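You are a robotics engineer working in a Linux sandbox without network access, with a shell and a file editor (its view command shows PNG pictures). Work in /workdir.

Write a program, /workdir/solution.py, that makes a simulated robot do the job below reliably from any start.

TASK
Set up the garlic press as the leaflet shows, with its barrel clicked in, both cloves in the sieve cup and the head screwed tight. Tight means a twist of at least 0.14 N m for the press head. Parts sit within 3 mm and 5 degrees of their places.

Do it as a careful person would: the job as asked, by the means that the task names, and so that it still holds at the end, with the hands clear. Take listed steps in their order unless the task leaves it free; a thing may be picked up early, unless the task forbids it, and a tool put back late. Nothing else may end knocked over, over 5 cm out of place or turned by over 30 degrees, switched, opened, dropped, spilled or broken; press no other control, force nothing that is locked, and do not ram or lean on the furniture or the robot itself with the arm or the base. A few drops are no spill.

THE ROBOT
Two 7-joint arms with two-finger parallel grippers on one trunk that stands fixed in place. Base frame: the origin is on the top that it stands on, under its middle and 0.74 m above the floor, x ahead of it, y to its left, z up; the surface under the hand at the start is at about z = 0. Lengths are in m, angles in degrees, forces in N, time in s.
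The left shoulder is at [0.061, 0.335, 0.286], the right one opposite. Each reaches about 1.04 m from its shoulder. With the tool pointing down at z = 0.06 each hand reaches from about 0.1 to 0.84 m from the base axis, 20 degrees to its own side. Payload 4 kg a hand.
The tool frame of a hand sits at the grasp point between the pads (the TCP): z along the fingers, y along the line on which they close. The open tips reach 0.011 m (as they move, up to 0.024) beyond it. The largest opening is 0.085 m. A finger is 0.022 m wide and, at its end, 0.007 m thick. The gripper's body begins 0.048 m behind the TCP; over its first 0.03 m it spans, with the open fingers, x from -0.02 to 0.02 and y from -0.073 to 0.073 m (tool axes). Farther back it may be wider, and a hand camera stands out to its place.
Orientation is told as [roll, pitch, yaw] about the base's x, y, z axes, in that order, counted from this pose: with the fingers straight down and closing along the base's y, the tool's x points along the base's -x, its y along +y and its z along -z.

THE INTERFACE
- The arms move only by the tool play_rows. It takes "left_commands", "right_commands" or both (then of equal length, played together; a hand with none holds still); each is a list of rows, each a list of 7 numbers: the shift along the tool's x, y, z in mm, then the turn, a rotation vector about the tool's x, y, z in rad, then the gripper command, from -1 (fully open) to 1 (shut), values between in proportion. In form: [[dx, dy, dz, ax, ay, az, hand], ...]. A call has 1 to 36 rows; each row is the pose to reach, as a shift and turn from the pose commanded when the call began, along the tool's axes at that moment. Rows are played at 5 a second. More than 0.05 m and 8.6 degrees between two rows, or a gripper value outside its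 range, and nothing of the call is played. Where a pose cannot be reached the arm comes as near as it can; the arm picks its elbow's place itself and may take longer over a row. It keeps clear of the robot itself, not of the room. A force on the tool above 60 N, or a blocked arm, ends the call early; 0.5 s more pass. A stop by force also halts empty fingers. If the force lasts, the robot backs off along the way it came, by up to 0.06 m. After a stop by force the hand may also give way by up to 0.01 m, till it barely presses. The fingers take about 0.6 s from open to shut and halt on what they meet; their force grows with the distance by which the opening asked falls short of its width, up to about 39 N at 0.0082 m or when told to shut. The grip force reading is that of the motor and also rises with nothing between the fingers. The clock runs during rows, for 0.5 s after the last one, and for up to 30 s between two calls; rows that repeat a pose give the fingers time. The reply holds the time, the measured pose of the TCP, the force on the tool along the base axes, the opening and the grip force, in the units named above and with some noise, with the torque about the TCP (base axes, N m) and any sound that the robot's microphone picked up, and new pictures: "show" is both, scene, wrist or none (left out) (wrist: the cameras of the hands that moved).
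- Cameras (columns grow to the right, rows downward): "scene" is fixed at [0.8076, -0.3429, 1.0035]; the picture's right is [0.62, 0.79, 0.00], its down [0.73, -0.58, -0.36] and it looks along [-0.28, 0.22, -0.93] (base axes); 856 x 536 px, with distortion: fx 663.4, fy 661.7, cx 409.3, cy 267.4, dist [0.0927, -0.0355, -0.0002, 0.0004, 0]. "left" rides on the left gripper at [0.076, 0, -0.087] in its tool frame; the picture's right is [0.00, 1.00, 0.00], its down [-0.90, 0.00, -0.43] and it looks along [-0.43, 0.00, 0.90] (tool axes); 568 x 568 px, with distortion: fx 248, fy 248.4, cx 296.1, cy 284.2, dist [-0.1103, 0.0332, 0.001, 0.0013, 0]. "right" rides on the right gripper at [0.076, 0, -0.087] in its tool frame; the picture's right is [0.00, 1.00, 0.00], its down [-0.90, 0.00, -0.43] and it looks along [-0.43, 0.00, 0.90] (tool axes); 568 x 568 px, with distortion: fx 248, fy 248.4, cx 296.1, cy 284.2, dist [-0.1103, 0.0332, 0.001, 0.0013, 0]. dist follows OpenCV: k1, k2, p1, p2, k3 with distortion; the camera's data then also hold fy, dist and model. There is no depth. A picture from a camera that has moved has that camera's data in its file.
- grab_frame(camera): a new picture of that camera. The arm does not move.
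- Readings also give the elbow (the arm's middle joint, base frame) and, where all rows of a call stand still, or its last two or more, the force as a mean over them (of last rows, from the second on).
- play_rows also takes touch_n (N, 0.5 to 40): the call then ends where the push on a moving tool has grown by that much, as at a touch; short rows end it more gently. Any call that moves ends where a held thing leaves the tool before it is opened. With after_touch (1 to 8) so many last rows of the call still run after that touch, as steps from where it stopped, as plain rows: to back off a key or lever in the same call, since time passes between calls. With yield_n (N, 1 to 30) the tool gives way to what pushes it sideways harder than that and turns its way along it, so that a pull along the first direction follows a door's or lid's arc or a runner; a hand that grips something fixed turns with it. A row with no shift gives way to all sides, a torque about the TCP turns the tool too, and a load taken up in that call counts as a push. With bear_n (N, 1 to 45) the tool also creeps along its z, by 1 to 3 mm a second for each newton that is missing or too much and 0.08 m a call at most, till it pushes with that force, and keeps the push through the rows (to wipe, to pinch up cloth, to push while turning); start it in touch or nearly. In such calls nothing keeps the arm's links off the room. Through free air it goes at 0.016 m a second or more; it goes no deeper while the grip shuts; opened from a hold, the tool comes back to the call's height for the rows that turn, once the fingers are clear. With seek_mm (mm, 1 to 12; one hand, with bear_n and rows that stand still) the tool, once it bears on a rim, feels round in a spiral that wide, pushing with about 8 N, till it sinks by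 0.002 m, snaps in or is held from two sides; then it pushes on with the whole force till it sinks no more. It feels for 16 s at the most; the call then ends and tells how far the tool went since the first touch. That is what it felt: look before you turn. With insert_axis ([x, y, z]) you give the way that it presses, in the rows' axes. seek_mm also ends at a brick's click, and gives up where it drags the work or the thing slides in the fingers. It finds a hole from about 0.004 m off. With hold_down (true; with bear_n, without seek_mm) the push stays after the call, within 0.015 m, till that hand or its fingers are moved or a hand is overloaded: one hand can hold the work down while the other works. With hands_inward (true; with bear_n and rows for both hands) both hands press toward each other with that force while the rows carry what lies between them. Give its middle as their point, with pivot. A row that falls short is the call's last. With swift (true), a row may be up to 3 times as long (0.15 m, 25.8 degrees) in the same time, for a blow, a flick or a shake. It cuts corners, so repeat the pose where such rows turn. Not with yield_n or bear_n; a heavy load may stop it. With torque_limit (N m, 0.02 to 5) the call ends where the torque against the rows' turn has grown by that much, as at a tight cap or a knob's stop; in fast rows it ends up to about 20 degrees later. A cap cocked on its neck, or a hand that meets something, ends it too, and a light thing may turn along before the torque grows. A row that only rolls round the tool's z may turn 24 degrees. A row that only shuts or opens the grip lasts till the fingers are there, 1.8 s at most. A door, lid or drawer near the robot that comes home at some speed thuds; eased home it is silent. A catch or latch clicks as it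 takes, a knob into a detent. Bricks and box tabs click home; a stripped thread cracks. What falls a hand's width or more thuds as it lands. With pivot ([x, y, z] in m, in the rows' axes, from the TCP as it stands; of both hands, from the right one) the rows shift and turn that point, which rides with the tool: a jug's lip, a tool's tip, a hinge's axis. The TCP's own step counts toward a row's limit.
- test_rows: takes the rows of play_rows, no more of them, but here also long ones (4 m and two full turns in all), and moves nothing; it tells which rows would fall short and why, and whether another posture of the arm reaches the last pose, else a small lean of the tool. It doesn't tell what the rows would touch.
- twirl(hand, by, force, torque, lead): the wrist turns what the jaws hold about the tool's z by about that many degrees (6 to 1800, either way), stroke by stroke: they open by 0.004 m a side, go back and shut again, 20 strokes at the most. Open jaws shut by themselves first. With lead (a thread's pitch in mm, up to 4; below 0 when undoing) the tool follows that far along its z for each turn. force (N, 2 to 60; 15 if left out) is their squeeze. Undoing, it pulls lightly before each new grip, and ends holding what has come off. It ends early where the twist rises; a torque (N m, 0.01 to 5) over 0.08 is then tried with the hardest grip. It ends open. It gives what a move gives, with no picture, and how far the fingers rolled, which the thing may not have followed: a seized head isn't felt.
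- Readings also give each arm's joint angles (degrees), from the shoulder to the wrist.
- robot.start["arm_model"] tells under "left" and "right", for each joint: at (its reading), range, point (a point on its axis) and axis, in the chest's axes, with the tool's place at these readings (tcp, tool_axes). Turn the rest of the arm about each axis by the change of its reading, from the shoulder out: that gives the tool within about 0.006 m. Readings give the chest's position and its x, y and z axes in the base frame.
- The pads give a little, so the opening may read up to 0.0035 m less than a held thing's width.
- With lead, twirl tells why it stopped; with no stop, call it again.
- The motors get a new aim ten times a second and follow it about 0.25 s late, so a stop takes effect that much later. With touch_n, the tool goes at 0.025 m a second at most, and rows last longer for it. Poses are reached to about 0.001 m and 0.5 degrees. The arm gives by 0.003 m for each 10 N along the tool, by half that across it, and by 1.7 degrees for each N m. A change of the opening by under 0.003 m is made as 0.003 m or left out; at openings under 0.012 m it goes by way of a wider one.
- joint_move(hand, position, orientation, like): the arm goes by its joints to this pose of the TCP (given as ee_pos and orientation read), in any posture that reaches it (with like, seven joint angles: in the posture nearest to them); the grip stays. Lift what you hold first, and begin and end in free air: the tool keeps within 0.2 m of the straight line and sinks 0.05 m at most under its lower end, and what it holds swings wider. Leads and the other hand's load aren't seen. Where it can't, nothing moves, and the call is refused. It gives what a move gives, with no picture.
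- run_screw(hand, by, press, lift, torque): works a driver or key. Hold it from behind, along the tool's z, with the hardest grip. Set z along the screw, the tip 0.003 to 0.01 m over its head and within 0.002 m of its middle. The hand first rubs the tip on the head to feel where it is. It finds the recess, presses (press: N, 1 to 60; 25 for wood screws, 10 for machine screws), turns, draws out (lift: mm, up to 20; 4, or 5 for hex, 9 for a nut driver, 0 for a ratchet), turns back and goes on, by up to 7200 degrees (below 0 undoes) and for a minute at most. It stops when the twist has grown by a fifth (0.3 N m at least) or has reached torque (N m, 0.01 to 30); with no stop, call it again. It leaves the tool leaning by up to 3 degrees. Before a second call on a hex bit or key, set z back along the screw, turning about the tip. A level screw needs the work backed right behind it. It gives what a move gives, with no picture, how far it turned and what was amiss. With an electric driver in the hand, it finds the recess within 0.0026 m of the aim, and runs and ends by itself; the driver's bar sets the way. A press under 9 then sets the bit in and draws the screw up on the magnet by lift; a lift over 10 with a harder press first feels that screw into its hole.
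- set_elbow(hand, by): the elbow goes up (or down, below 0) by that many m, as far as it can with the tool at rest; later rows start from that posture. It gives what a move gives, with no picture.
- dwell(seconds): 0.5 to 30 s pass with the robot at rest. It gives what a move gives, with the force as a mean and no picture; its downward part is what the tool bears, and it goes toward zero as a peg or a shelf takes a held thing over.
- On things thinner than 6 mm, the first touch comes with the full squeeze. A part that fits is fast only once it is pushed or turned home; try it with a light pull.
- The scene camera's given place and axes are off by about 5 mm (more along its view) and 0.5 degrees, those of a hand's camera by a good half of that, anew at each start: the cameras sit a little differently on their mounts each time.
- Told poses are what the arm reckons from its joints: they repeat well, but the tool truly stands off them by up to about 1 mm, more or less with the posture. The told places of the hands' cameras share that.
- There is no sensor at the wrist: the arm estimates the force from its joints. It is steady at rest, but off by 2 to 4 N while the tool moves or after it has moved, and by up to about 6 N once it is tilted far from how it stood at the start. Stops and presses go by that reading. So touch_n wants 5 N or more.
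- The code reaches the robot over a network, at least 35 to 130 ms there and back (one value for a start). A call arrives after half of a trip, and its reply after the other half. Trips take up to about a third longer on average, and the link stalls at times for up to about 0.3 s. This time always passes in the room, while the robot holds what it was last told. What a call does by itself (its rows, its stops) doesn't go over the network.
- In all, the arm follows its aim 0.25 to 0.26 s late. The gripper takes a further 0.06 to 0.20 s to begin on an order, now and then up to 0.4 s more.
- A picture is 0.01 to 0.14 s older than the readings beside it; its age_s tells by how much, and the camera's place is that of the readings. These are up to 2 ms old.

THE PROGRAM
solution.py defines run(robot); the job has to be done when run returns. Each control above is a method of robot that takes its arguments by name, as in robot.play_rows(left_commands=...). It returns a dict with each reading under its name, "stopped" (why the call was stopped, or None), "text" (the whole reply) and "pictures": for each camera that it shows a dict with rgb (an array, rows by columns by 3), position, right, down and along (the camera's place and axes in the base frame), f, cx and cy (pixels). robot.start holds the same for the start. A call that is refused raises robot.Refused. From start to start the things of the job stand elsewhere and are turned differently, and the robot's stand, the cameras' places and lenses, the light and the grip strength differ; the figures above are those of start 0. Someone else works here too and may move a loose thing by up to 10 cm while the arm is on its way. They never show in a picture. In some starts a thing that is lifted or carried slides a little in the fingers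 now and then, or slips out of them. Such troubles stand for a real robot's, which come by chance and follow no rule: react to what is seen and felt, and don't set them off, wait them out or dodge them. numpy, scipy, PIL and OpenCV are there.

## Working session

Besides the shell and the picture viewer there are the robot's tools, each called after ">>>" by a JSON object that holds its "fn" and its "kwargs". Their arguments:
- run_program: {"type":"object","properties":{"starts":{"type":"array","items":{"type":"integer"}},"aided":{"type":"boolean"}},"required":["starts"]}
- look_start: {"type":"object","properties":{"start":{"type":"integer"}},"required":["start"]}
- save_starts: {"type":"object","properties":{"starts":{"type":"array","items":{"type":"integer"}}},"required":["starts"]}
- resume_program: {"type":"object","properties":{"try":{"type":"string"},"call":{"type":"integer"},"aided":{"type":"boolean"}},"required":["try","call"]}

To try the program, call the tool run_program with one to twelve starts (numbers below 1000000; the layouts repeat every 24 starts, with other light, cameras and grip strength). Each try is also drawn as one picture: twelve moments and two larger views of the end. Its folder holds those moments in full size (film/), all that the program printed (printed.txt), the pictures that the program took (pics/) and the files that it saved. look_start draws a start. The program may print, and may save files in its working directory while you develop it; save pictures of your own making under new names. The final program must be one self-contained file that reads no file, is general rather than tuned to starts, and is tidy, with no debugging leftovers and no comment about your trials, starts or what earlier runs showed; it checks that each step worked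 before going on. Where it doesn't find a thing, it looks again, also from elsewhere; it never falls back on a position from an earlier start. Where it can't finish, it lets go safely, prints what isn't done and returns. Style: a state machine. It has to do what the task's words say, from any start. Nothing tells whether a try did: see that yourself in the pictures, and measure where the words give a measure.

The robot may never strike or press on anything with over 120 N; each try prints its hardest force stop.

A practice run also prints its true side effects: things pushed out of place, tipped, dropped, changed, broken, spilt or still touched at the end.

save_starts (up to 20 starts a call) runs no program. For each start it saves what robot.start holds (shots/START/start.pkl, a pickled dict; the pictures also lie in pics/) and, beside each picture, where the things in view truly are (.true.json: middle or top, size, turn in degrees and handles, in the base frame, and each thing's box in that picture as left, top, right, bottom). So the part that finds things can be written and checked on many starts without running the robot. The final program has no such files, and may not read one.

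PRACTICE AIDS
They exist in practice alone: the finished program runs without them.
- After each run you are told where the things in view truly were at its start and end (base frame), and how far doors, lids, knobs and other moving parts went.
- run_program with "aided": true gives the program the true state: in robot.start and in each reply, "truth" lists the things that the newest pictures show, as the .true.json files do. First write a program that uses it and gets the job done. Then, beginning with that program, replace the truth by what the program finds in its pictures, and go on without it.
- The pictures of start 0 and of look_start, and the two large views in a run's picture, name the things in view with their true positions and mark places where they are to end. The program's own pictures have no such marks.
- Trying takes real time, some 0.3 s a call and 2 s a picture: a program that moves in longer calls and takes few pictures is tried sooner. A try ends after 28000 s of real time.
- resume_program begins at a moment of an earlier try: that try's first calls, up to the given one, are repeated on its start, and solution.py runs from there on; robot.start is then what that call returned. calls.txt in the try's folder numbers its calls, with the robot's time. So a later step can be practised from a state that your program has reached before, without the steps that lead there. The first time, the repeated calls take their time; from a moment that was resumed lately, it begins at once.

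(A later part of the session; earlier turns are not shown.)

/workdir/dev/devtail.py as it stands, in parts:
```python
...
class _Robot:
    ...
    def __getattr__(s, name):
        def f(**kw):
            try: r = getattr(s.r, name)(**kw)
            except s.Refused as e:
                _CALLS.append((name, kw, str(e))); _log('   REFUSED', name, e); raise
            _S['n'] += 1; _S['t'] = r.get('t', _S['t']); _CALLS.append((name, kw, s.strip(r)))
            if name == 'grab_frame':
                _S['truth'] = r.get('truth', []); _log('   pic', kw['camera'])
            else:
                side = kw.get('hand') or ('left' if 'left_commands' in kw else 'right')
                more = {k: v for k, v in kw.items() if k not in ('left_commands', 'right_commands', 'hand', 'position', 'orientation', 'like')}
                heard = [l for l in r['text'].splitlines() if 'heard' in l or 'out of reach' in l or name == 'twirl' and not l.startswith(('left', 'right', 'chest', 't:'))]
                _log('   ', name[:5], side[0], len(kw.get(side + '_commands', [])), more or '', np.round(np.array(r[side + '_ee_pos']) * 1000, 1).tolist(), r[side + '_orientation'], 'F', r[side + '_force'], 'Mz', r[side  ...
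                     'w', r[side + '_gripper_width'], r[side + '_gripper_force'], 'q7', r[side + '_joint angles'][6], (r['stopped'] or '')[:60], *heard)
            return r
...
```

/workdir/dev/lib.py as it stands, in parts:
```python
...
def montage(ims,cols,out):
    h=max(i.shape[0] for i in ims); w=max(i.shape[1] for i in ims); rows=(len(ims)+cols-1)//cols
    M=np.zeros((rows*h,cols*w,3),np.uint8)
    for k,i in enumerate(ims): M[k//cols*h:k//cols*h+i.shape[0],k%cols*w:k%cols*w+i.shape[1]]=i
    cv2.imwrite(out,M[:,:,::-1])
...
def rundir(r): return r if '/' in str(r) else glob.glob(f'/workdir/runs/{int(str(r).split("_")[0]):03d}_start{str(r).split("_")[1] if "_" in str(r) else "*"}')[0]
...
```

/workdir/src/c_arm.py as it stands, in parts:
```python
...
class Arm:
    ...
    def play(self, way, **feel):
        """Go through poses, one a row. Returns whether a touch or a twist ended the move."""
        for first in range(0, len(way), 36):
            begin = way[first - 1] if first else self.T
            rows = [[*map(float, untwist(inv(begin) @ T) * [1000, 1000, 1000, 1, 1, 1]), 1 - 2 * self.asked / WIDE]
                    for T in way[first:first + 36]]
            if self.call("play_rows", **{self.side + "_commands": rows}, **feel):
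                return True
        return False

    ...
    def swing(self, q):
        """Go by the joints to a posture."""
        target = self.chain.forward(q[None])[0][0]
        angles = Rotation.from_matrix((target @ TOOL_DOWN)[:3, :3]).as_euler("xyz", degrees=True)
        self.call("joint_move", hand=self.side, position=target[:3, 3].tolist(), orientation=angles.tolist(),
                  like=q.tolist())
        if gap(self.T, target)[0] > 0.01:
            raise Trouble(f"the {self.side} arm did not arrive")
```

```bash
cd /workdir && sed -n 185,246p runs/088_start185/calls.txt | tr '\n' ';' | sed 's/play_rows/P/g; s/grab_frame/G/g; s/joint_move/J/g'; echo; cat src/c_arm.py; cat dev/build.py; cat dev/devtail.py
```

```text
185 343.2 s P;186 344.8 s J;187 344.9 s G;188 347.7 s J;189 347.8 s G;190 358.6 s J;191 360.2 s P;192 361.2 s P;193 361.3 s G;194 363.5 s P;195 363.6 s G;196 365.2 s P;197 367.2 s P;198 368.8 s P;199 370.2 s P;200 372.8 s J;201 374.9 s J;202 375.0 s G;203 377.7 s P;204 379.3 s P;205 380.7 s P;206 382.3 s P;207 384.8 s J;208 384.9 s G;209 388.6 s J;210 390.2 s P;211 391.2 s P;212 391.3 s G;213 393.3 s P;214 393.4 s G;215 394.9 s P;216 396.9 s P;217 398.5 s P;218 399.9 s P;219 402.3 s J;220 403.5 s J;221 403.6 s G;222 406.9 s P;223 407.0 s G;224 409.9 s P;225 411.7 s P;226 412.9 s P;227 413.0 s G;228 416.2 s P;229 416.3 s G;230 419.9 s P;231 421.3 s P;232 438.5 s P;233 439.7 s P;234 441.6 s P;235 442.6 s P;236 448.0 s P;237 450.0 s P;238 451.8 s P;239 453.2 s P;240 454.6 s P;241 456.0 s P;242 457.6 s P;243 459.7 s J;244 459.8 s G;245 465.4 s J;246 465.5 s G;


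# ----------------------------------------------------------------------------
# The arms
# ----------------------------------------------------------------------------

class Trouble(Exception):
    """A step went wrong in a way that another attempt may put right."""

    def __init__(self, what, weight=1):
        super().__init__(what)
        self.weight = weight


class Dropped(Trouble):
    """The held thing has left the fingers."""


class Refusal(Trouble):
    """The robot has refused a move."""


class OutOfReach(Trouble):
    """The arm has gone as far as its joints allow."""


def euler_zyz(R):
    return np.degrees(np.stack([np.arctan2(R[..., 1, 2], R[..., 0, 2]), np.arccos(np.clip(R[..., 2, 2], -1, 1)),
                                np.arctan2(R[..., 2, 1], -R[..., 2, 0])], -1))


class Chain:
    """Kinematics of one arm; joint angles are in degrees and come in stacks."""

    UPPER, FORE, HAND = 0.4208, 0.3143, 0.3095
    SWIVELS = np.radians([0, -15, 15, -30, 30, -50, 50, -70, 70])

    def __init__(self, start, side):
        model = start["arm_model"][side]
        chest = pose(np.transpose(start["chest axes"]), start["chest position"])
        self.zero = np.array(model["at"])
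        self.low, self.high = np.transpose(model["range"])
        self.points = apply(chest, np.array(model["point"]))
        self.axes = unit(np.array(model["axis"]) @ chest[:3, :3].T)
        self.tool = chest @ pose(Rotation.from_matrix(np.transpose(model["tool_axes"])).as_matrix(), model["tcp"])
        self.shoulder = np.r_[self.points[0, :2], self.points[1, 2]]
        self.sense = np.sign(self.axes[0, 2])
        self.cross = np.cross(np.eye(3), self.axes[:, None])

    def wound(self, q):
        """How far the last joint of a posture stands turned clockwise, seen along the fingers."""
        return q[6] * np.sign(self.axes[6] @ self.tool[:3, 2])

    def forward(self, q):
        """Tool poses, and a point on each joint's axis with that axis."""
        a = np.radians(q - self.zero)[..., None, None]
        steps = np.tile(np.eye(4), q.shape + (1, 1))
        steps[..., :3, :3] += np.sin(a) * self.cross + (1 - np.cos(a)) * (self.cross @ self.cross)
        steps[..., :3, 3] = self.points - (steps[..., :3, :3] @ self.points[..., None])[..., 0]
        for j in range(1, 7):
            steps[:, j] = steps[:, j - 1] @ steps[:, j]
        turned = steps[..., :3, :3]
        return (steps[:, 6] @ self.tool, (turned @ self.points[..., None])[..., 0] + steps[..., :3, 3],
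                (turned @ self.axes[..., None])[..., 0])

    def solve(self, targets, q, rounds=12):
        """The postures nearest to q that reach the targets, and which of them do."""
        for _ in range(rounds):
            T, points, axes = self.forward(q)
            miss = np.c_[targets[:, :3, 3] - T[:, :3, 3],
                         Rotation.from_matrix(targets[:, :3, :3] @ T[:, :3, :3].swapaxes(1, 2)).as_rotvec()]
            reached = np.linalg.norm(miss * [1, 1, 1, 0.1, 0.1, 0.1], axis=1) < 0.0003
            if reached.all():
                break
            J = np.concatenate([np.cross(axes, T[:, None, :3, 3] - points), axes], 2)
            step = np.degrees(J @ np.linalg.solve(J.swapaxes(1, 2) @ J + 1e-4 * np.eye(6), miss[..., None]))[..., 0]
            step /= np.maximum(1, np.abs(step).max(1, keepdims=True) / 15)
            q = np.clip(q + step, self.low + 3, self.high - 3)
        return q, reached

    def follow(self, q, *targets):
        """Postures along straight ways from posture q through the targets, or None."""
        way, T = [q[None]], self.forward(q[None])[0][0]
        for target in targets:
            distance, angle = gap(T, target)
            for T in between(T, target, 1 + int(distance / 0.012 + angle / 12)):
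                q, reached = self.solve(T[None], way[-1])
                if not reached[0] or np.abs(q - way[-1]).max() > 20:
                    return None
                way.append(q)
        return np.vstack(way)

    def postures(self, targets):
        """Rough postures for the targets: the number of the target of each, and the angles."""
        wrist = targets[:, :3, 3] - self.HAND * targets[:, :3, 2] - self.shoulder
        span = np.linalg.norm(wrist, axis=1)
        which = np.flatnonzero((span > 0.245) & (span < 0.733))
        wrist, span = wrist[which, None], span[which, None, None]
        out = wrist / span
        above = unit(UP - out * out[..., 2:])
        aside = np.cos(self.SWIVELS)[:, None] * above + np.sin(self.SWIVELS)[:, None] * np.cross(above, out)
        along = (self.UPPER ** 2 - self.FORE ** 2 + span ** 2) / (2 * span)
        elbow = along * out + np.sqrt(self.UPPER ** 2 - along ** 2) * aside
        upper, fore = elbow / self.UPPER, (wrist - elbow) / self.FORE
        hinge = unit(np.cross(upper, fore))
        bend = np.degrees(np.arccos(np.sum(upper * fore, -1, keepdims=True)))
        first = euler_zyz(np.stack([np.cross(hinge, upper), hinge, upper], -1))
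        in_forearm = np.stack([np.cross(hinge, fore), hinge, fore], -2) @ targets[which, None, :3, :3]
        last = euler_zyz(in_forearm * [-1, -1, 1])
        s = self.sense
        q = np.array([np.concatenate([a, bend, b], -1) for a in (first, first * [1, -1, 1] + [180, 0, 180])
                      for b in (last, last * [1, -1, 1] + [180, 0, 180])])
        q = wrap(q * [s, 1, -s, 1, -s, 1, -s]).reshape(-1, 7)
        which = np.tile(np.repeat(which, len(self.SWIVELS)), 4)
        allowed = np.all((q > self.low + 3) & (q < self.high - 3), 1)
        return which[allowed], q[allowed]

    def strain(self, q):
        """How awkward postures are: twisted, near a joint's end or near a singularity."""
        room = np.minimum(q - self.low, self.high - q)
        return (np.sum((q * [1 / 150, 0, 1 / 70, 0, 1 / 110, 0, 1 / 300]) ** 2, 1)
                + np.sum(np.maximum(0, 1 - room / [25, 15, 25, 18, 25, 15, 30]) ** 2, 1) * 3
                + np.maximum(0, 1 - np.abs(q[:, 5]) / 20) ** 2)

    def balls(self, T, joints):
        """Centres of the balls that cover the arm and its hand; their radii are BALLS."""
        shoulder = np.broadcast_to(self.shoulder, joints[:, 0].shape)
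        corners = [shoulder * [1, 1, 0.2], shoulder, joints[:, 3], joints[:, 5], T[:, :3, 3] - 0.175 * T[:, :3, 2]]
        links = [a + (b - a) * (i + 1) / count for a, b, count in zip(corners, corners[1:], (4, 8, 6, 3))
                 for i in range(count)]
        return np.concatenate([np.stack(links, 1), apply(T, HAND_BALLS[:, :3])], 1)


HAND_BALLS = np.array([(0, 0, -0.125, 0.05), (0, 0.03, -0.065, 0.05), (0, -0.03, -0.065, 0.05), (0, 0.03, -0.01, 0.035),
                       (0, -0.03, -0.01, 0.035), (0.055, 0.02, -0.15, 0.036), (0.055, -0.02, -0.15, 0.036),
                       (0.08, 0, -0.097, 0.03)])
BALLS = np.r_[[0.055] * 3, 0.065, [0.052] * 7, 0.06, [0.048] * 5, 0.052, [0.043] * 3, HAND_BALLS[:, 3]]
LINKS = len(BALLS) - len(HAND_BALLS)
WIDE = 0.085


class Arm:
    """One arm with its gripper and camera, and what it last reported."""

    def __init__(self, robot, side, ear):
        self.robot, self.side, self.ear = robot, side, ear
        self.chain = Chain(robot.start, side)
        self.read(robot.start)
        self.asked = WIDE
        self.mount = inv(self.T) @ camera_pose(robot.start["pictures"][side])
        self.calibrated = False
        self.load, self.hold = None, None
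        self.goal = self.T      # where it last set out for

    def read(self, reply):
        side = self.side + "_"
        turned = Rotation.from_euler("xyz", reply[side + "orientation"], degrees=True).as_matrix()
        self.T = pose(turned @ TOOL_DOWN[:3, :3], reply[side + "ee_pos"])
        self.q = np.array(reply[side + "joint angles"], float)
        self.opening, self.squeeze = reply[side + "gripper_width"], reply[side + "gripper_force"]

    def call(self, control, **arguments):
        """Use a control that moves the arm. Returns whether a touch or a twist ended it."""
        try:
            reply = getattr(self.robot, control)(**arguments)
        except self.robot.Refused as refusal:
            raise Refusal(f"a move of the {self.side} arm was refused: {refusal}") from None
        self.read(reply)
        self.ear(reply["text"])
        stop = reply["stopped"] or ""
        if self.load:
            self.load.T = self.T @ self.hold
            if "left the tool" in stop:
                raise Dropped(f"the {self.load.name} slipped out of the fingers")
        expected = "asked" in stop or "left the tool" in stop or "seek_mm" in arguments
        if stop and not expected:
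            raise Trouble(f"the {self.side} arm stopped short: {stop}", 3)
        if "out of reach" in reply["text"]:
            raise OutOfReach(f"the {self.side} arm can't reach far enough")
        return bool(stop)

    def play(self, way, **feel):
        """Go through poses, one a row. Returns whether a touch or a twist ended the move."""
        for first in range(0, len(way), 36):
            begin = way[first - 1] if first else self.T
            rows = [[*map(float, untwist(inv(begin) @ T) * [1000, 1000, 1000, 1, 1, 1]), 1 - 2 * self.asked / WIDE]
                    for T in way[first:first + 36]]
            if self.call("play_rows", **{self.side + "_commands": rows}, **feel):
                return True
        return False

    def stay(self, rows, **feel):
        self.play([self.T] * rows, **feel)

    def move(self, target, pace=0.02, **feel):
        """Go straight to a pose by at most `pace` a row."""
        distance, angle = gap(self.T, target)
        return self.play([*between(self.T, target, max(1, math.ceil(max(distance / pace, angle / 6)))), target], **feel)

    def lift(self, height):
        """Go up by a height, or as far as the arm can."""
        with suppress(OutOfReach):
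            self.move(raised(self.T, height))

    def back_off(self, distance):
        """Draw the empty hand back along its fingers or, where it can't go that way, upward."""
        try:
            self.move(backed(self.T, distance))
        except Trouble:
            self.lift(distance)

    def jaws(self, opening):
        self.asked = float(np.clip(opening, 0.0, WIDE))
        self.stay(3)

    def swing(self, q):
        """Go by the joints to a posture."""
        target = self.chain.forward(q[None])[0][0]
        angles = Rotation.from_matrix((target @ TOOL_DOWN)[:3, :3]).as_euler("xyz", degrees=True)
        self.call("joint_move", hand=self.side, position=target[:3, 3].tolist(), orientation=angles.tolist(),
                  like=q.tolist())
        if gap(self.T, target)[0] > 0.01:
            raise Trouble(f"the {self.side} arm did not arrive")
# build.py [final] | [resume RUN CALL [STATE] [experiment.py]]
import glob,sys,pickle
a=sys.argv[1:]
s=''.join(open(f).read() for f in sorted(glob.glob('/workdir/src/*.py')))
if a[:1]!=['final']:
    s+=open('/workdir/dev/devtail.py').read()
if a[:1]==['stress2']:
    s+=open('/workdir/dev/stress2.py').read()
if a[:1]==['stress']:
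    s+=open('/workdir/dev/stress.py').read()
if a[:1]==['resume']:
    r=a[1].split('_'); d=glob.glob(f'/workdir/runs/{int(r[0]):03d}_start{r[1] if len(r)>1 else "*"}')[0]; n=int(a[2])
    want=[x for x in a[3:] if not x.endswith('.py')]
    start=pickle.load(open(d+'/calls.pkl','rb'))[0][2]
    try: snap=[x for x in pickle.load(open(d+'/snaps.pkl','rb')) if x[0]==n and (not want or x[1]==want[0])][0]
    except FileNotFoundError:
        L=pickle.load(open(d+'/looks.pkl','rb'))[n]
        for x in L['arms']: x['asked']=x['opening']
        snap=(n,'next',pickle.dumps(dict(job={},planner={},arms=L['arms'],things=L['things'])))
    s+=f"\n_RESUME = _pickle.loads({pickle.dumps(dict(start=start,n=n,state=snap[1],blob=snap[2]))!r})\n"
    for x in a[3:]:
        if x.endswith('.py'): s+=open(x).read()
    print('resume',d.split('/')[-1],n,snap[1])
open('/workdir/solution.py','w').write(s); compile(s,'s','exec'); print(len(s.splitlines()),'lines')


# ======== development only ========
import pickle as _pickle, time as _time, traceback as _tb
_LOG = open("log.txt", "w")
_CALLS = []
_S = dict(n=0, t=0.0, job=None, truth={})
np.set_printoptions(precision=4, suppress=True, linewidth=200)
def _log(*a):
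    print(f"[{_S['n']:3d} {_S['t']:6.1f}]", *a, file=_LOG, flush=True)
def _p(T):
    return f"({1000*T[0,3]:.1f},{1000*T[1,3]:.1f},{1000*T[2,3]:.1f}) lean{lean(T):.1f} yaw{heading(T[:3,0] if lean(T) < 45 else T[:3,2]):.1f}"
_NAMES={'press stand':'stand','steel catch cup':'catch cup','press yoke':'yoke','steel sieve cup':'sieve cup','brass barrel':'barrel','press head':'head','leaflet':'leaflet','white saucer':'saucer','plump garlic clove':'clove'}
def _err(thing, T=None):
    T = thing.T if T is None else T
    c = apply(T, thing.shape.middle[None])[0]
    ts = [t for t in _S['truth'] if _NAMES.get(t['name']) == thing.kind]
    if not ts: return ''
    t = min(ts, key=lambda t: np.linalg.norm(c - t['centre']))
    return f"  ERR{np.round(1000*(c-t['centre']),1)} true tilt{t['tilt']} yaw{t['yaw']}"
class _Robot:
    def __init__(s, robot):
        s.r, s.start, s.Refused = robot, _RESUME['start'] if _RESUME else robot.start, robot.Refused
        _CALLS.append(('start', {}, s.strip(s.start)))
    def strip(s, r):
        r = dict(r); r['pictures'] = {k: {a: b for a, b in v.items() if a != 'rgb'} for k, v in r.get('pictures', {}).items()}
        return r
    def __getattr__(s, name):
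        def f(**kw):
            try: r = getattr(s.r, name)(**kw)
            except s.Refused as e:
                _CALLS.append((name, kw, str(e))); _log('   REFUSED', name, e); raise
            _S['n'] += 1; _S['t'] = r.get('t', _S['t']); _CALLS.append((name, kw, s.strip(r)))
            if name == 'grab_frame':
                _S['truth'] = r.get('truth', []); _log('   pic', kw['camera'])
            else:
                side = kw.get('hand') or ('left' if 'left_commands' in kw else 'right')
                more = {k: v for k, v in kw.items() if k not in ('left_commands', 'right_commands', 'hand', 'position', 'orientation', 'like')}
                heard = [l for l in r['text'].splitlines() if 'heard' in l or 'out of reach' in l or name == 'twirl' and not l.startswith(('left', 'right', 'chest', 't:'))]
                _log('   ', name[:5], side[0], len(kw.get(side + '_commands', [])), more or '', np.round(np.array(r[side + '_ee_pos']) * 1000, 1).tolist(), r[side + '_orientation'], 'F', r[side + '_force'], 'Mz', r[side + '_moment'][2],
                     'w', r[side + '_gripper_width'], r[side + '_gripper_force'], 'q7', r[side + '_joint angles'][6], (r['stopped'] or '')[:60], *heard)
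            return r
        return f
def _wrap(cls, name, after=None, before=None):
    old = getattr(cls, name)
    def f(self, *a, **k):
        b = before(self, *a, **k) if before else None
        r = old(self, *a, **k)
        try:
            if after: after(self, r, b, *a, **k)
        except Exception as e: _log('LOGERR', name, repr(e))
        return r
    setattr(cls, name, f)
_SNAPS = []
_RESUME = None
def _freeze(job, state):
    def plain(x):
        if isinstance(x, Arm): return ('@arm', x.side)
        if isinstance(x, Thing): return ('@thing', x.name)
        if isinstance(x, tuple) and hasattr(x, '_fields'): return ('@nt', type(x).__name__, [plain(v) for v in x])
        if isinstance(x, Counter): return ('@counter', [(plain(k), v) for k, v in x.items()])
        if isinstance(x, Exception): return str(x)
        if isinstance(x, list): return [plain(v) for v in x]
        return x
    def fields(o, skip): return {k: plain(v) for k, v in o.__dict__.items() if k not in skip}
    return (_S['n'], state, _pickle.dumps(dict(
        job=fields(job, ('robot', 'arms', 'room', 'eyes', 'planner', 'things', 'stand')), planner=fields(job.planner, ('room',)),
        arms=[fields(a, ('robot', 'ear', 'chain')) for a in job.arms], things={k: fields(t, ('shape',)) for k, t in job.things.items()})))
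def _thaw(job, blob):
    d = _pickle.loads(blob)
    def live(x):
        if isinstance(x, tuple) and x and isinstance(x[0], str):
            if x[0] == '@arm': return next(a for a in job.arms if a.side == x[1])
            if x[0] == '@thing': return job.things[x[1]]
            if x[0] == '@nt': return globals()[x[1]](*[live(v) for v in x[2]])
            if x[0] == '@counter': return Counter({live(k): v for k, v in x[1]})
        return [live(v) for v in x] if isinstance(x, list) else x
    for o, f in [(job, d['job']), (job.planner, d['planner']), *zip(job.arms, d['arms']), *((job.things[k], f) for k, f in d['things'].items())]:
        o.__dict__.update({k: live(v) for k, v in f.items()})
def _state(name):
    old = getattr(Job, name)
    def f(self):
        _log('STATE', name.upper(), self.part.name if self.part else ''); _SNAPS.append(_freeze(self, name))
        try: return old(self)
        except Trouble as t:
            _log('TROUBLE', name, repr(t)); raise
    setattr(Job, name, f)
for _s in State:
    if _s is not State.DONE: _state(_s.name.lower())
_old_fit = fit
def fit(views, parts, T, *a, **k):
    r = _old_fit(views, parts, T, *a, **k); _S['fit'] = r[0]; _S.setdefault('fits', []).append(r[0])
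    if len(views) > 1: _S['multi'] = r[0]
    return r
def _f(f): return f"m{f.match:.2f} s{f.seen:.2f} M{f.merit:.1f}"
def _clear(*a, **k): _S['fits'] = []
_wrap(Eyes, 'follow', lambda s, r, b, v, t: _S['fits'] and (r is False or t is _S['job'].part or t.kind == 'stand') and _log('      follow', t.name, r, _f(_S['fit']), _p(_S['fit'].T), f'd{1000*t.doubt:.1f}', _err(t, _S['fit'].T)), _clear)
_wrap(Eyes, 'search', lambda s, r, b, v, w, *a: [_log('      search', t.name, 'LOST' if t.lost else ''.join(_f(f) for f in _S['fits'] if f.T is t.T) + ' ' + _p(t.T) + _err(t)) for t in w], _clear)
_wrap(Eyes, 'in_hand', lambda s, r, b, v, arm, **k: _S['fits'] and _log('      in_hand', r, _f(max(_S['fits'][:-1], key=lambda f: f.merit)), _f(_S['fits'][-1]), 'vs nominal', np.round(untwist(arm.hold @ inv(_S['job'].pick.hold)) * [1000, 1000, 1000, 57.3, 57.3, 57.3], 1), _p(arm.load.T), _err(arm.load)), _clear)
_wrap(Eyes, 'calibrate', lambda s, r, b, arm, v: _log('      calibrated', np.round(untwist(inv(b) @ arm.mount) * [1000, 1000, 1000, 57.3, 57.3, 57.3], 2), _f(_S['multi'])), lambda s, arm, v: (_clear(), arm.mount)[1])
_wrap(Eyes, 'garlic', lambda s, r, b, v: _log('      garlic', round(float(r), 3)))
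_wrap(Eyes, 'is_in_place', lambda s, r, b, v, t: _log('      measure', t.name, [_f(f) + ' ' + _p(inv(t.T) @ f.T) for f in _S['fits']], _err(t)), _clear)
_wrap(Planner, 'plan', lambda s, r, b, part, e, *a: r[1] and _log('      plan', r[0].arm.side, f"w{1000*r[0].grip.width:.0f} a{180-lean(r[0].grip.at):.0f} tilt{180-lean(part.T@inv(r[0].hold)):.0f} c{r[0].cost:.1f}+{r[1].cost:.1f}", 'SEAT' if r[1].seats else 'STAGE', _p(r[1].target)))
_LOOKS = {}
def _snap(eyes, view, b, arm=None):
    _LOOKS[_S['n']] = dict(order=len(_LOOKS), side=arm.side if arm else 'scene', T=view.T.copy(), error=view.error, truth=_S['truth'],
        arms=[dict(T=a.T, q=a.q, opening=a.opening, mount=a.mount, calibrated=a.calibrated, load=a.load and a.load.name, hold=a.hold) for a in eyes.room.arms],
        things={k: dict(T=t.T, doubt=t.doubt, lost=t.lost, seated=t.seated) for k, t in eyes.room.things.items()})
_wrap(Eyes, 'look', _snap)
def run(robot):
    t0 = _time.process_time(); w0 = _time.time()
    try:
        job = _S['job'] = Job(_Robot(robot))
        if _RESUME:
            _S['n'] = _RESUME['n']; _thaw(job, _RESUME['blob']); _CALLS.extend([None] * _S['n'])
            if 'experiment' in globals(): experiment(job)
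            else: job.run(State[_RESUME['state'].upper()])
        else: job.run()
    except Exception:
        _log(_tb.format_exc()); print(_tb.format_exc()[-500:])
    finally:
        _pickle.dump(_CALLS, open('calls.pkl', 'wb')); _pickle.dump(_LOOKS, open('looks.pkl', 'wb')); _pickle.dump(_SNAPS, open('snaps.pkl', 'wb'))
        print(f"calls {_S['n']} robot {_S['t']:.0f}s cpu {_time.process_time()-t0:.0f}s wall {_time.time()-w0:.0f}s")
```

View /workdir/runs/088_start185/film.png

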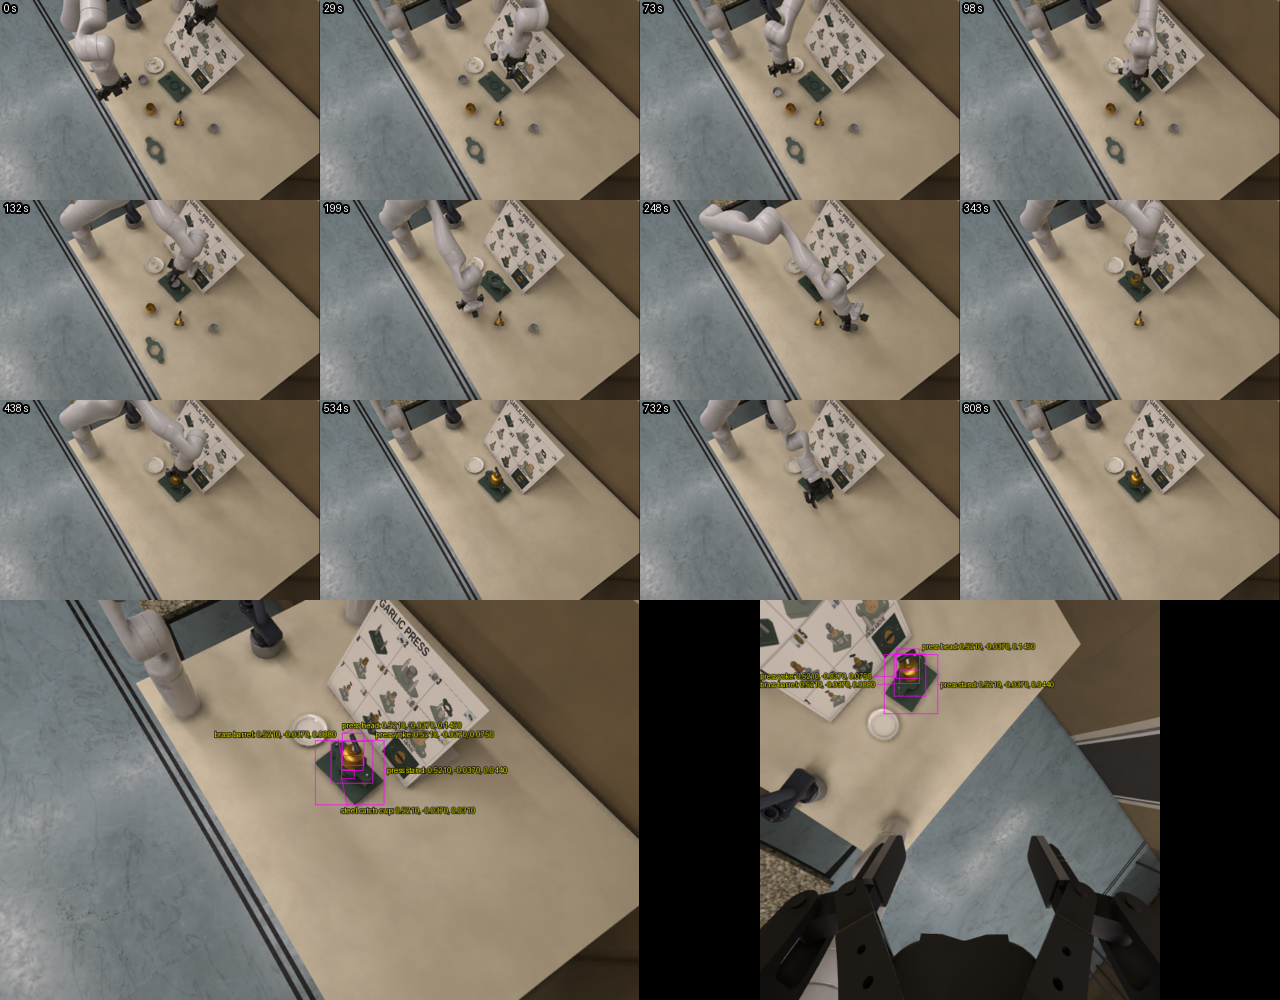

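View /workdir/runs/088_start188/film.png

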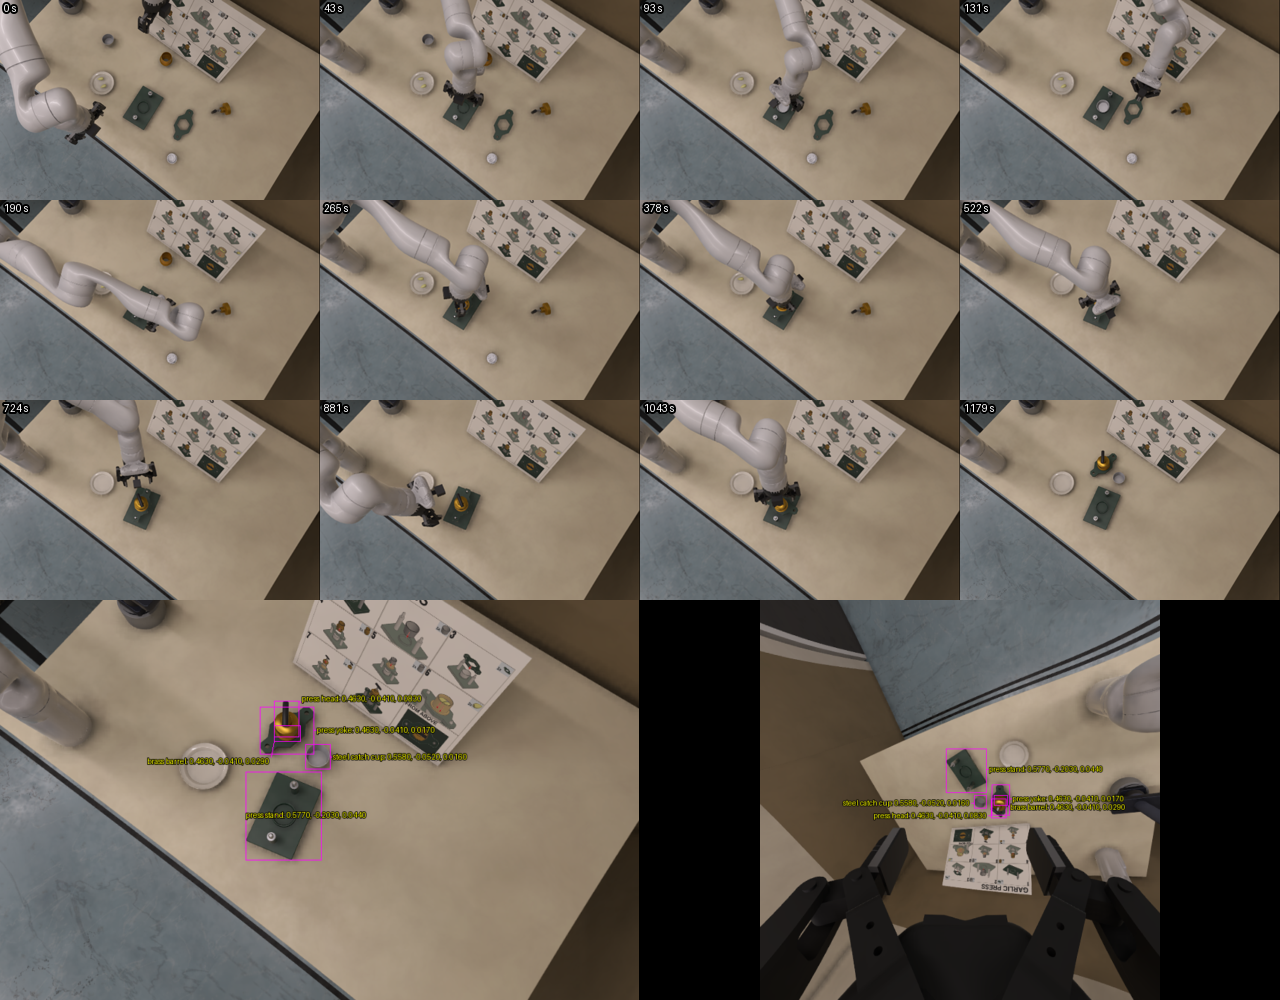

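```bash
cd /workdir && ls runs/088_start185/pics | grep png | wc -l; grep -n grab_frame runs/088_start185/calls.txt | awk '{n++; print n": call "$1" t "$2}' | sed -n 55,72p | tr '\n' ';'; echo; ls runs/088_start185/pics | grep png | sed -n 55,75p | tr '\n' ' '; cat dev/raw.py; grep -n "SEATS" -A12 src/b_things.py | head -40; awk '{print $1,$2,substr($4,1,1)}' runs/088_start188/calls.txt | sed -n 255,400p | tr '\n' ';'
```

```text
104
55: call 202:202 t 375.0;56: call 208:208 t 384.9;57: call 212:212 t 391.3;58: call 214:214 t 393.4;59: call 221:221 t 403.6;60: call 223:223 t 407.0;61: call 227:227 t 413.0;62: call 229:229 t 416.3;63: call 244:244 t 459.8;64: call 246:246 t 465.5;65: call 248:248 t 475.6;66: call 251:251 t 481.4;67: call 253:253 t 486.7;68: call 255:255 t 492.4;69: call 257:257 t 525.8;70: call 259:259 t 533.8;71: call 261:261 t 543.1;72: call 263:263 t 550.6;
221_right.png 225_right.png 228_right.png 235_right.png 242_right.png 246_right.png 248_right.png 256_right.png 258_right.png 262_right.png 264_right.png 280_right.png 283_right.png 285_right.png 288_right.png 290_right.png 293_right.png 296_right.png 298_scene.png 300_right.png 302_right.png # raw.py RUN_START from to step -> tmp/m.png : the program's pictures by file number
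import sys
from lib import *
fs=sorted(glob.glob(rundir(sys.argv[1])+'/pics/*.png'))
fs=[f for f in fs if int(sys.argv[2])<=int(f.split('/')[-1][:3])<=int(sys.argv[3])][::int(sys.argv[4])]
ims=[]
for f in fs:
    im=cv2.imread(f)[:,:,::-1]
    im=cv2.resize(im if 'scene' in f else im[40:440,96:496],(220,220),interpolation=cv2.INTER_AREA).copy()
    cv2.putText(im,f.split('/')[-1][:5],(4,16),0,0.55,(255,255,0),2); ims.append(im)
print(len(ims)); montage(ims,7,'/workdir/tmp/m.png')
255 467.9 g;256 469.8 p;257 469.9 g;258 471.2 p;259 473.2 p;260 474.7 p;261 476.1 p;262 478.3 j;263 479.3 j;264 479.3 g;265 482.5 p;266 482.5 g;267 485.8 p;268 487.2 p;269 488.3 p;270 488.4 g;271 491.8 p;272 491.8 g;273 494.9 p;274 496.4 p;275 513.6 p;276 514.8 p;277 517.9 p;278 519.4 p;279 520.8 p;280 522.1 p;281 524.0 j;282 524.0 g;283 526.4 j;284 528.0 p;285 528.9 p;286 529.0 g;287 531.0 p;288 531.1 g;289 532.9 p;290 534.8 p;291 536.3 p;292 539.9 p;293 540.0 g;294 543.2 p;295 544.2 p;296 549.5 p;297 551.0 p;298 552.5 p;299 554.5 p;300 554.5 g;301 557.9 p;302 558.9 p;303 559.8 p;304 561.1 p;305 562.6 p;306 564.6 p;307 564.6 g;308 567.8 p;309 568.7 p;310 569.7 p;311 571.4 p;312 573.0 p;313 574.9 p;314 575.0 g;315 578.2 p;316 579.6 p;317 581.1 p;318 583.5 j;319 583.6 g;320 589.5 j;321 589.6 g;322 594.5 j;323 595.9 p;324 596.8 p;325 596.9 g;326 598.9 p;327 599.0 g;328 600.8 p;329 602.7 p;330 604.4 p;331 606.2 p;332 607.5 p;333 608.7 p;334 609.8 p;335 611.2 p;336 612.3 p;337 614.8 j;338 614.9 g;339 627.2 j;340 628.6 p;341 629.5 p;342 629.6 g;343 631.5 p;344 631.6 g;345 633.4 p;346 635.2 p;347 636.6 p;348 638.4 p;349 639.5 p;350 640.7 p;351 641.8 p;352 643.2 p;353 644.4 p;354 646.7 j;355 647.9 j;356 648.0 g;357 652.2 j;358 652.3 g;359 662.1 j;360 662.1 g;361 664.0 p;362 669.1 j;363 669.1 g;364 673.7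 j;365 673.7 g;366 682.4 j;367 682.5 g;368 714.9 j;369 715.0 g;370 724.4 p;371 726.9 j;372 727.0 g;373 732.0 j;374 732.0 g;375 745.2 j;376 745.3 g;377 776.9 j;378 776.9 g;379 782.8 j;380 782.8 g;381 787.1 j;382 787.1 g;383 796.5 j;384 796.5 g;385 828.0 j;386 828.1 g;387 832.7 p;388 834.3 j;389 834.3 g;390 843.6 j;391 843.6 g;392 848.1 j;393 848.2 g;394 880.9 j;395 881.0 g;396 888.2 j;397 888.3 g;398 892.4 j;399 892.5 g;400 901.9 j;
```

```bash
cd /workdir && grep -n "SEATS = " -B4 -A10 src/*.py | cut -c1-170; cat > dev/nth.py <<'E'
# nth.py RUN_START call call ... -> tmp/m.png : pictures by call number
import sys
from lib import *
d=rundir(sys.argv[1])
calls=[int(l.split()[0]) for l in open(d+'/calls.txt') if 'grab_frame' in l]
fs=sorted(glob.glob(d+'/pics/*.png')); fs=[f for f in fs if not f.split('/')[-1].startswith('000')]
print(len(calls),len(fs))
ims=[]
for c in map(int,sys.argv[2:]):
    f=fs[calls.index(c)]; im=cv2.imread(f)[:,:,::-1]
    im=cv2.resize(im if 'scene' in f else im[130:430,146:446],(450,450),interpolation=cv2.INTER_CUBIC).copy()
    cv2.putText(im,f"{c} {f.split('/')[-1][:5]}",(4,18),0,0.6,(255,255,0),2); ims.append(im)
montage(ims,3,'/workdir/tmp/m.png')
E
dev/py dev/nth.py 88_185 187 189 202 221 223 229 244 246 248; cp tmp/m.png tmp/m1.png; awk '$4=="grab_frame"{printf "%s ",$1}' runs/088_start188/calls.txt
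```

```text
src/g_plans.py-7-# For each part, the height of its origin over the table: where it first meets the press,
src/g_plans.py-8-# where the fingers let it go, and where it ends.
src/g_plans.py-9-Seat = namedtuple("Seat", "entry release home spins")
src/g_plans.py-10-ANY_SPIN, BOTH_WAYS = np.arange(0, 360, 15), np.array([0, 180])
src/g_plans.py:11:SEATS = {"catch cup": Seat(0.021, 0.015, 0.015, ANY_SPIN), "yoke": Seat(0.093, 0.075, 0.075, BOTH_WAYS),
src/g_plans.py-12-         "barrel": Seat(0.080, 0.058, 0.058, ANY_SPIN), "sieve cup": Seat(0.116, 0.088, 0.061, ANY_SPIN),
src/g_plans.py-13-         "clove": Seat(0.123, 0.122, 0.070, ANY_SPIN), "head": Seat(0.116, 0.109, 0.105, BOTH_WAYS)}
src/g_plans.py-14-
src/g_plans.py-15-# `at` is the tool's pose in the part's frame, good under each of the `spins` about the part's z.
src/g_plans.py-16-Grip = namedtuple("Grip", "at width opening spins seats cost")
src/g_plans.py-17-
src/g_plans.py-18-
src/g_plans.py-19-def make_grip(kind, tip, tilt, width, spins, seats, cost=0.0, spare=16, turned=FLAT):
src/g_plans.py-20-    """A grip with the middle of the fingertips at `tip` (mm), leaning about the closing line."""
src/g_plans.py-21-    at = backed(shift(*np.array(tip) / 1000) @ turned @ turn(1, tilt) @ TOOL_DOWN, finger_reach(width / 1000))
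101 101
3 6 8 11 13 15 17 21 23 29 31 38 41 45 47 55 59 61 68 70 77 79 82 85 88 90 93 97 99 106 108 123 127 129 139 141 145 147 156 158 162 164 171 173 180 182 186 188 196 198 204 206 210 212 220 222 228 231 235 237 245 251 255 257 264 266 270 272 282 286 288 293 300 307 314 319 321 325 327 338 342 344 356 358 360 363 365 367 369 372 374 376 378 380 382 384 386 389 391 393 395 397 399 401 403 407 409 415 417 421 428 435 442 448 450 452 455 457 459 461 468 470 481 487 493 
```

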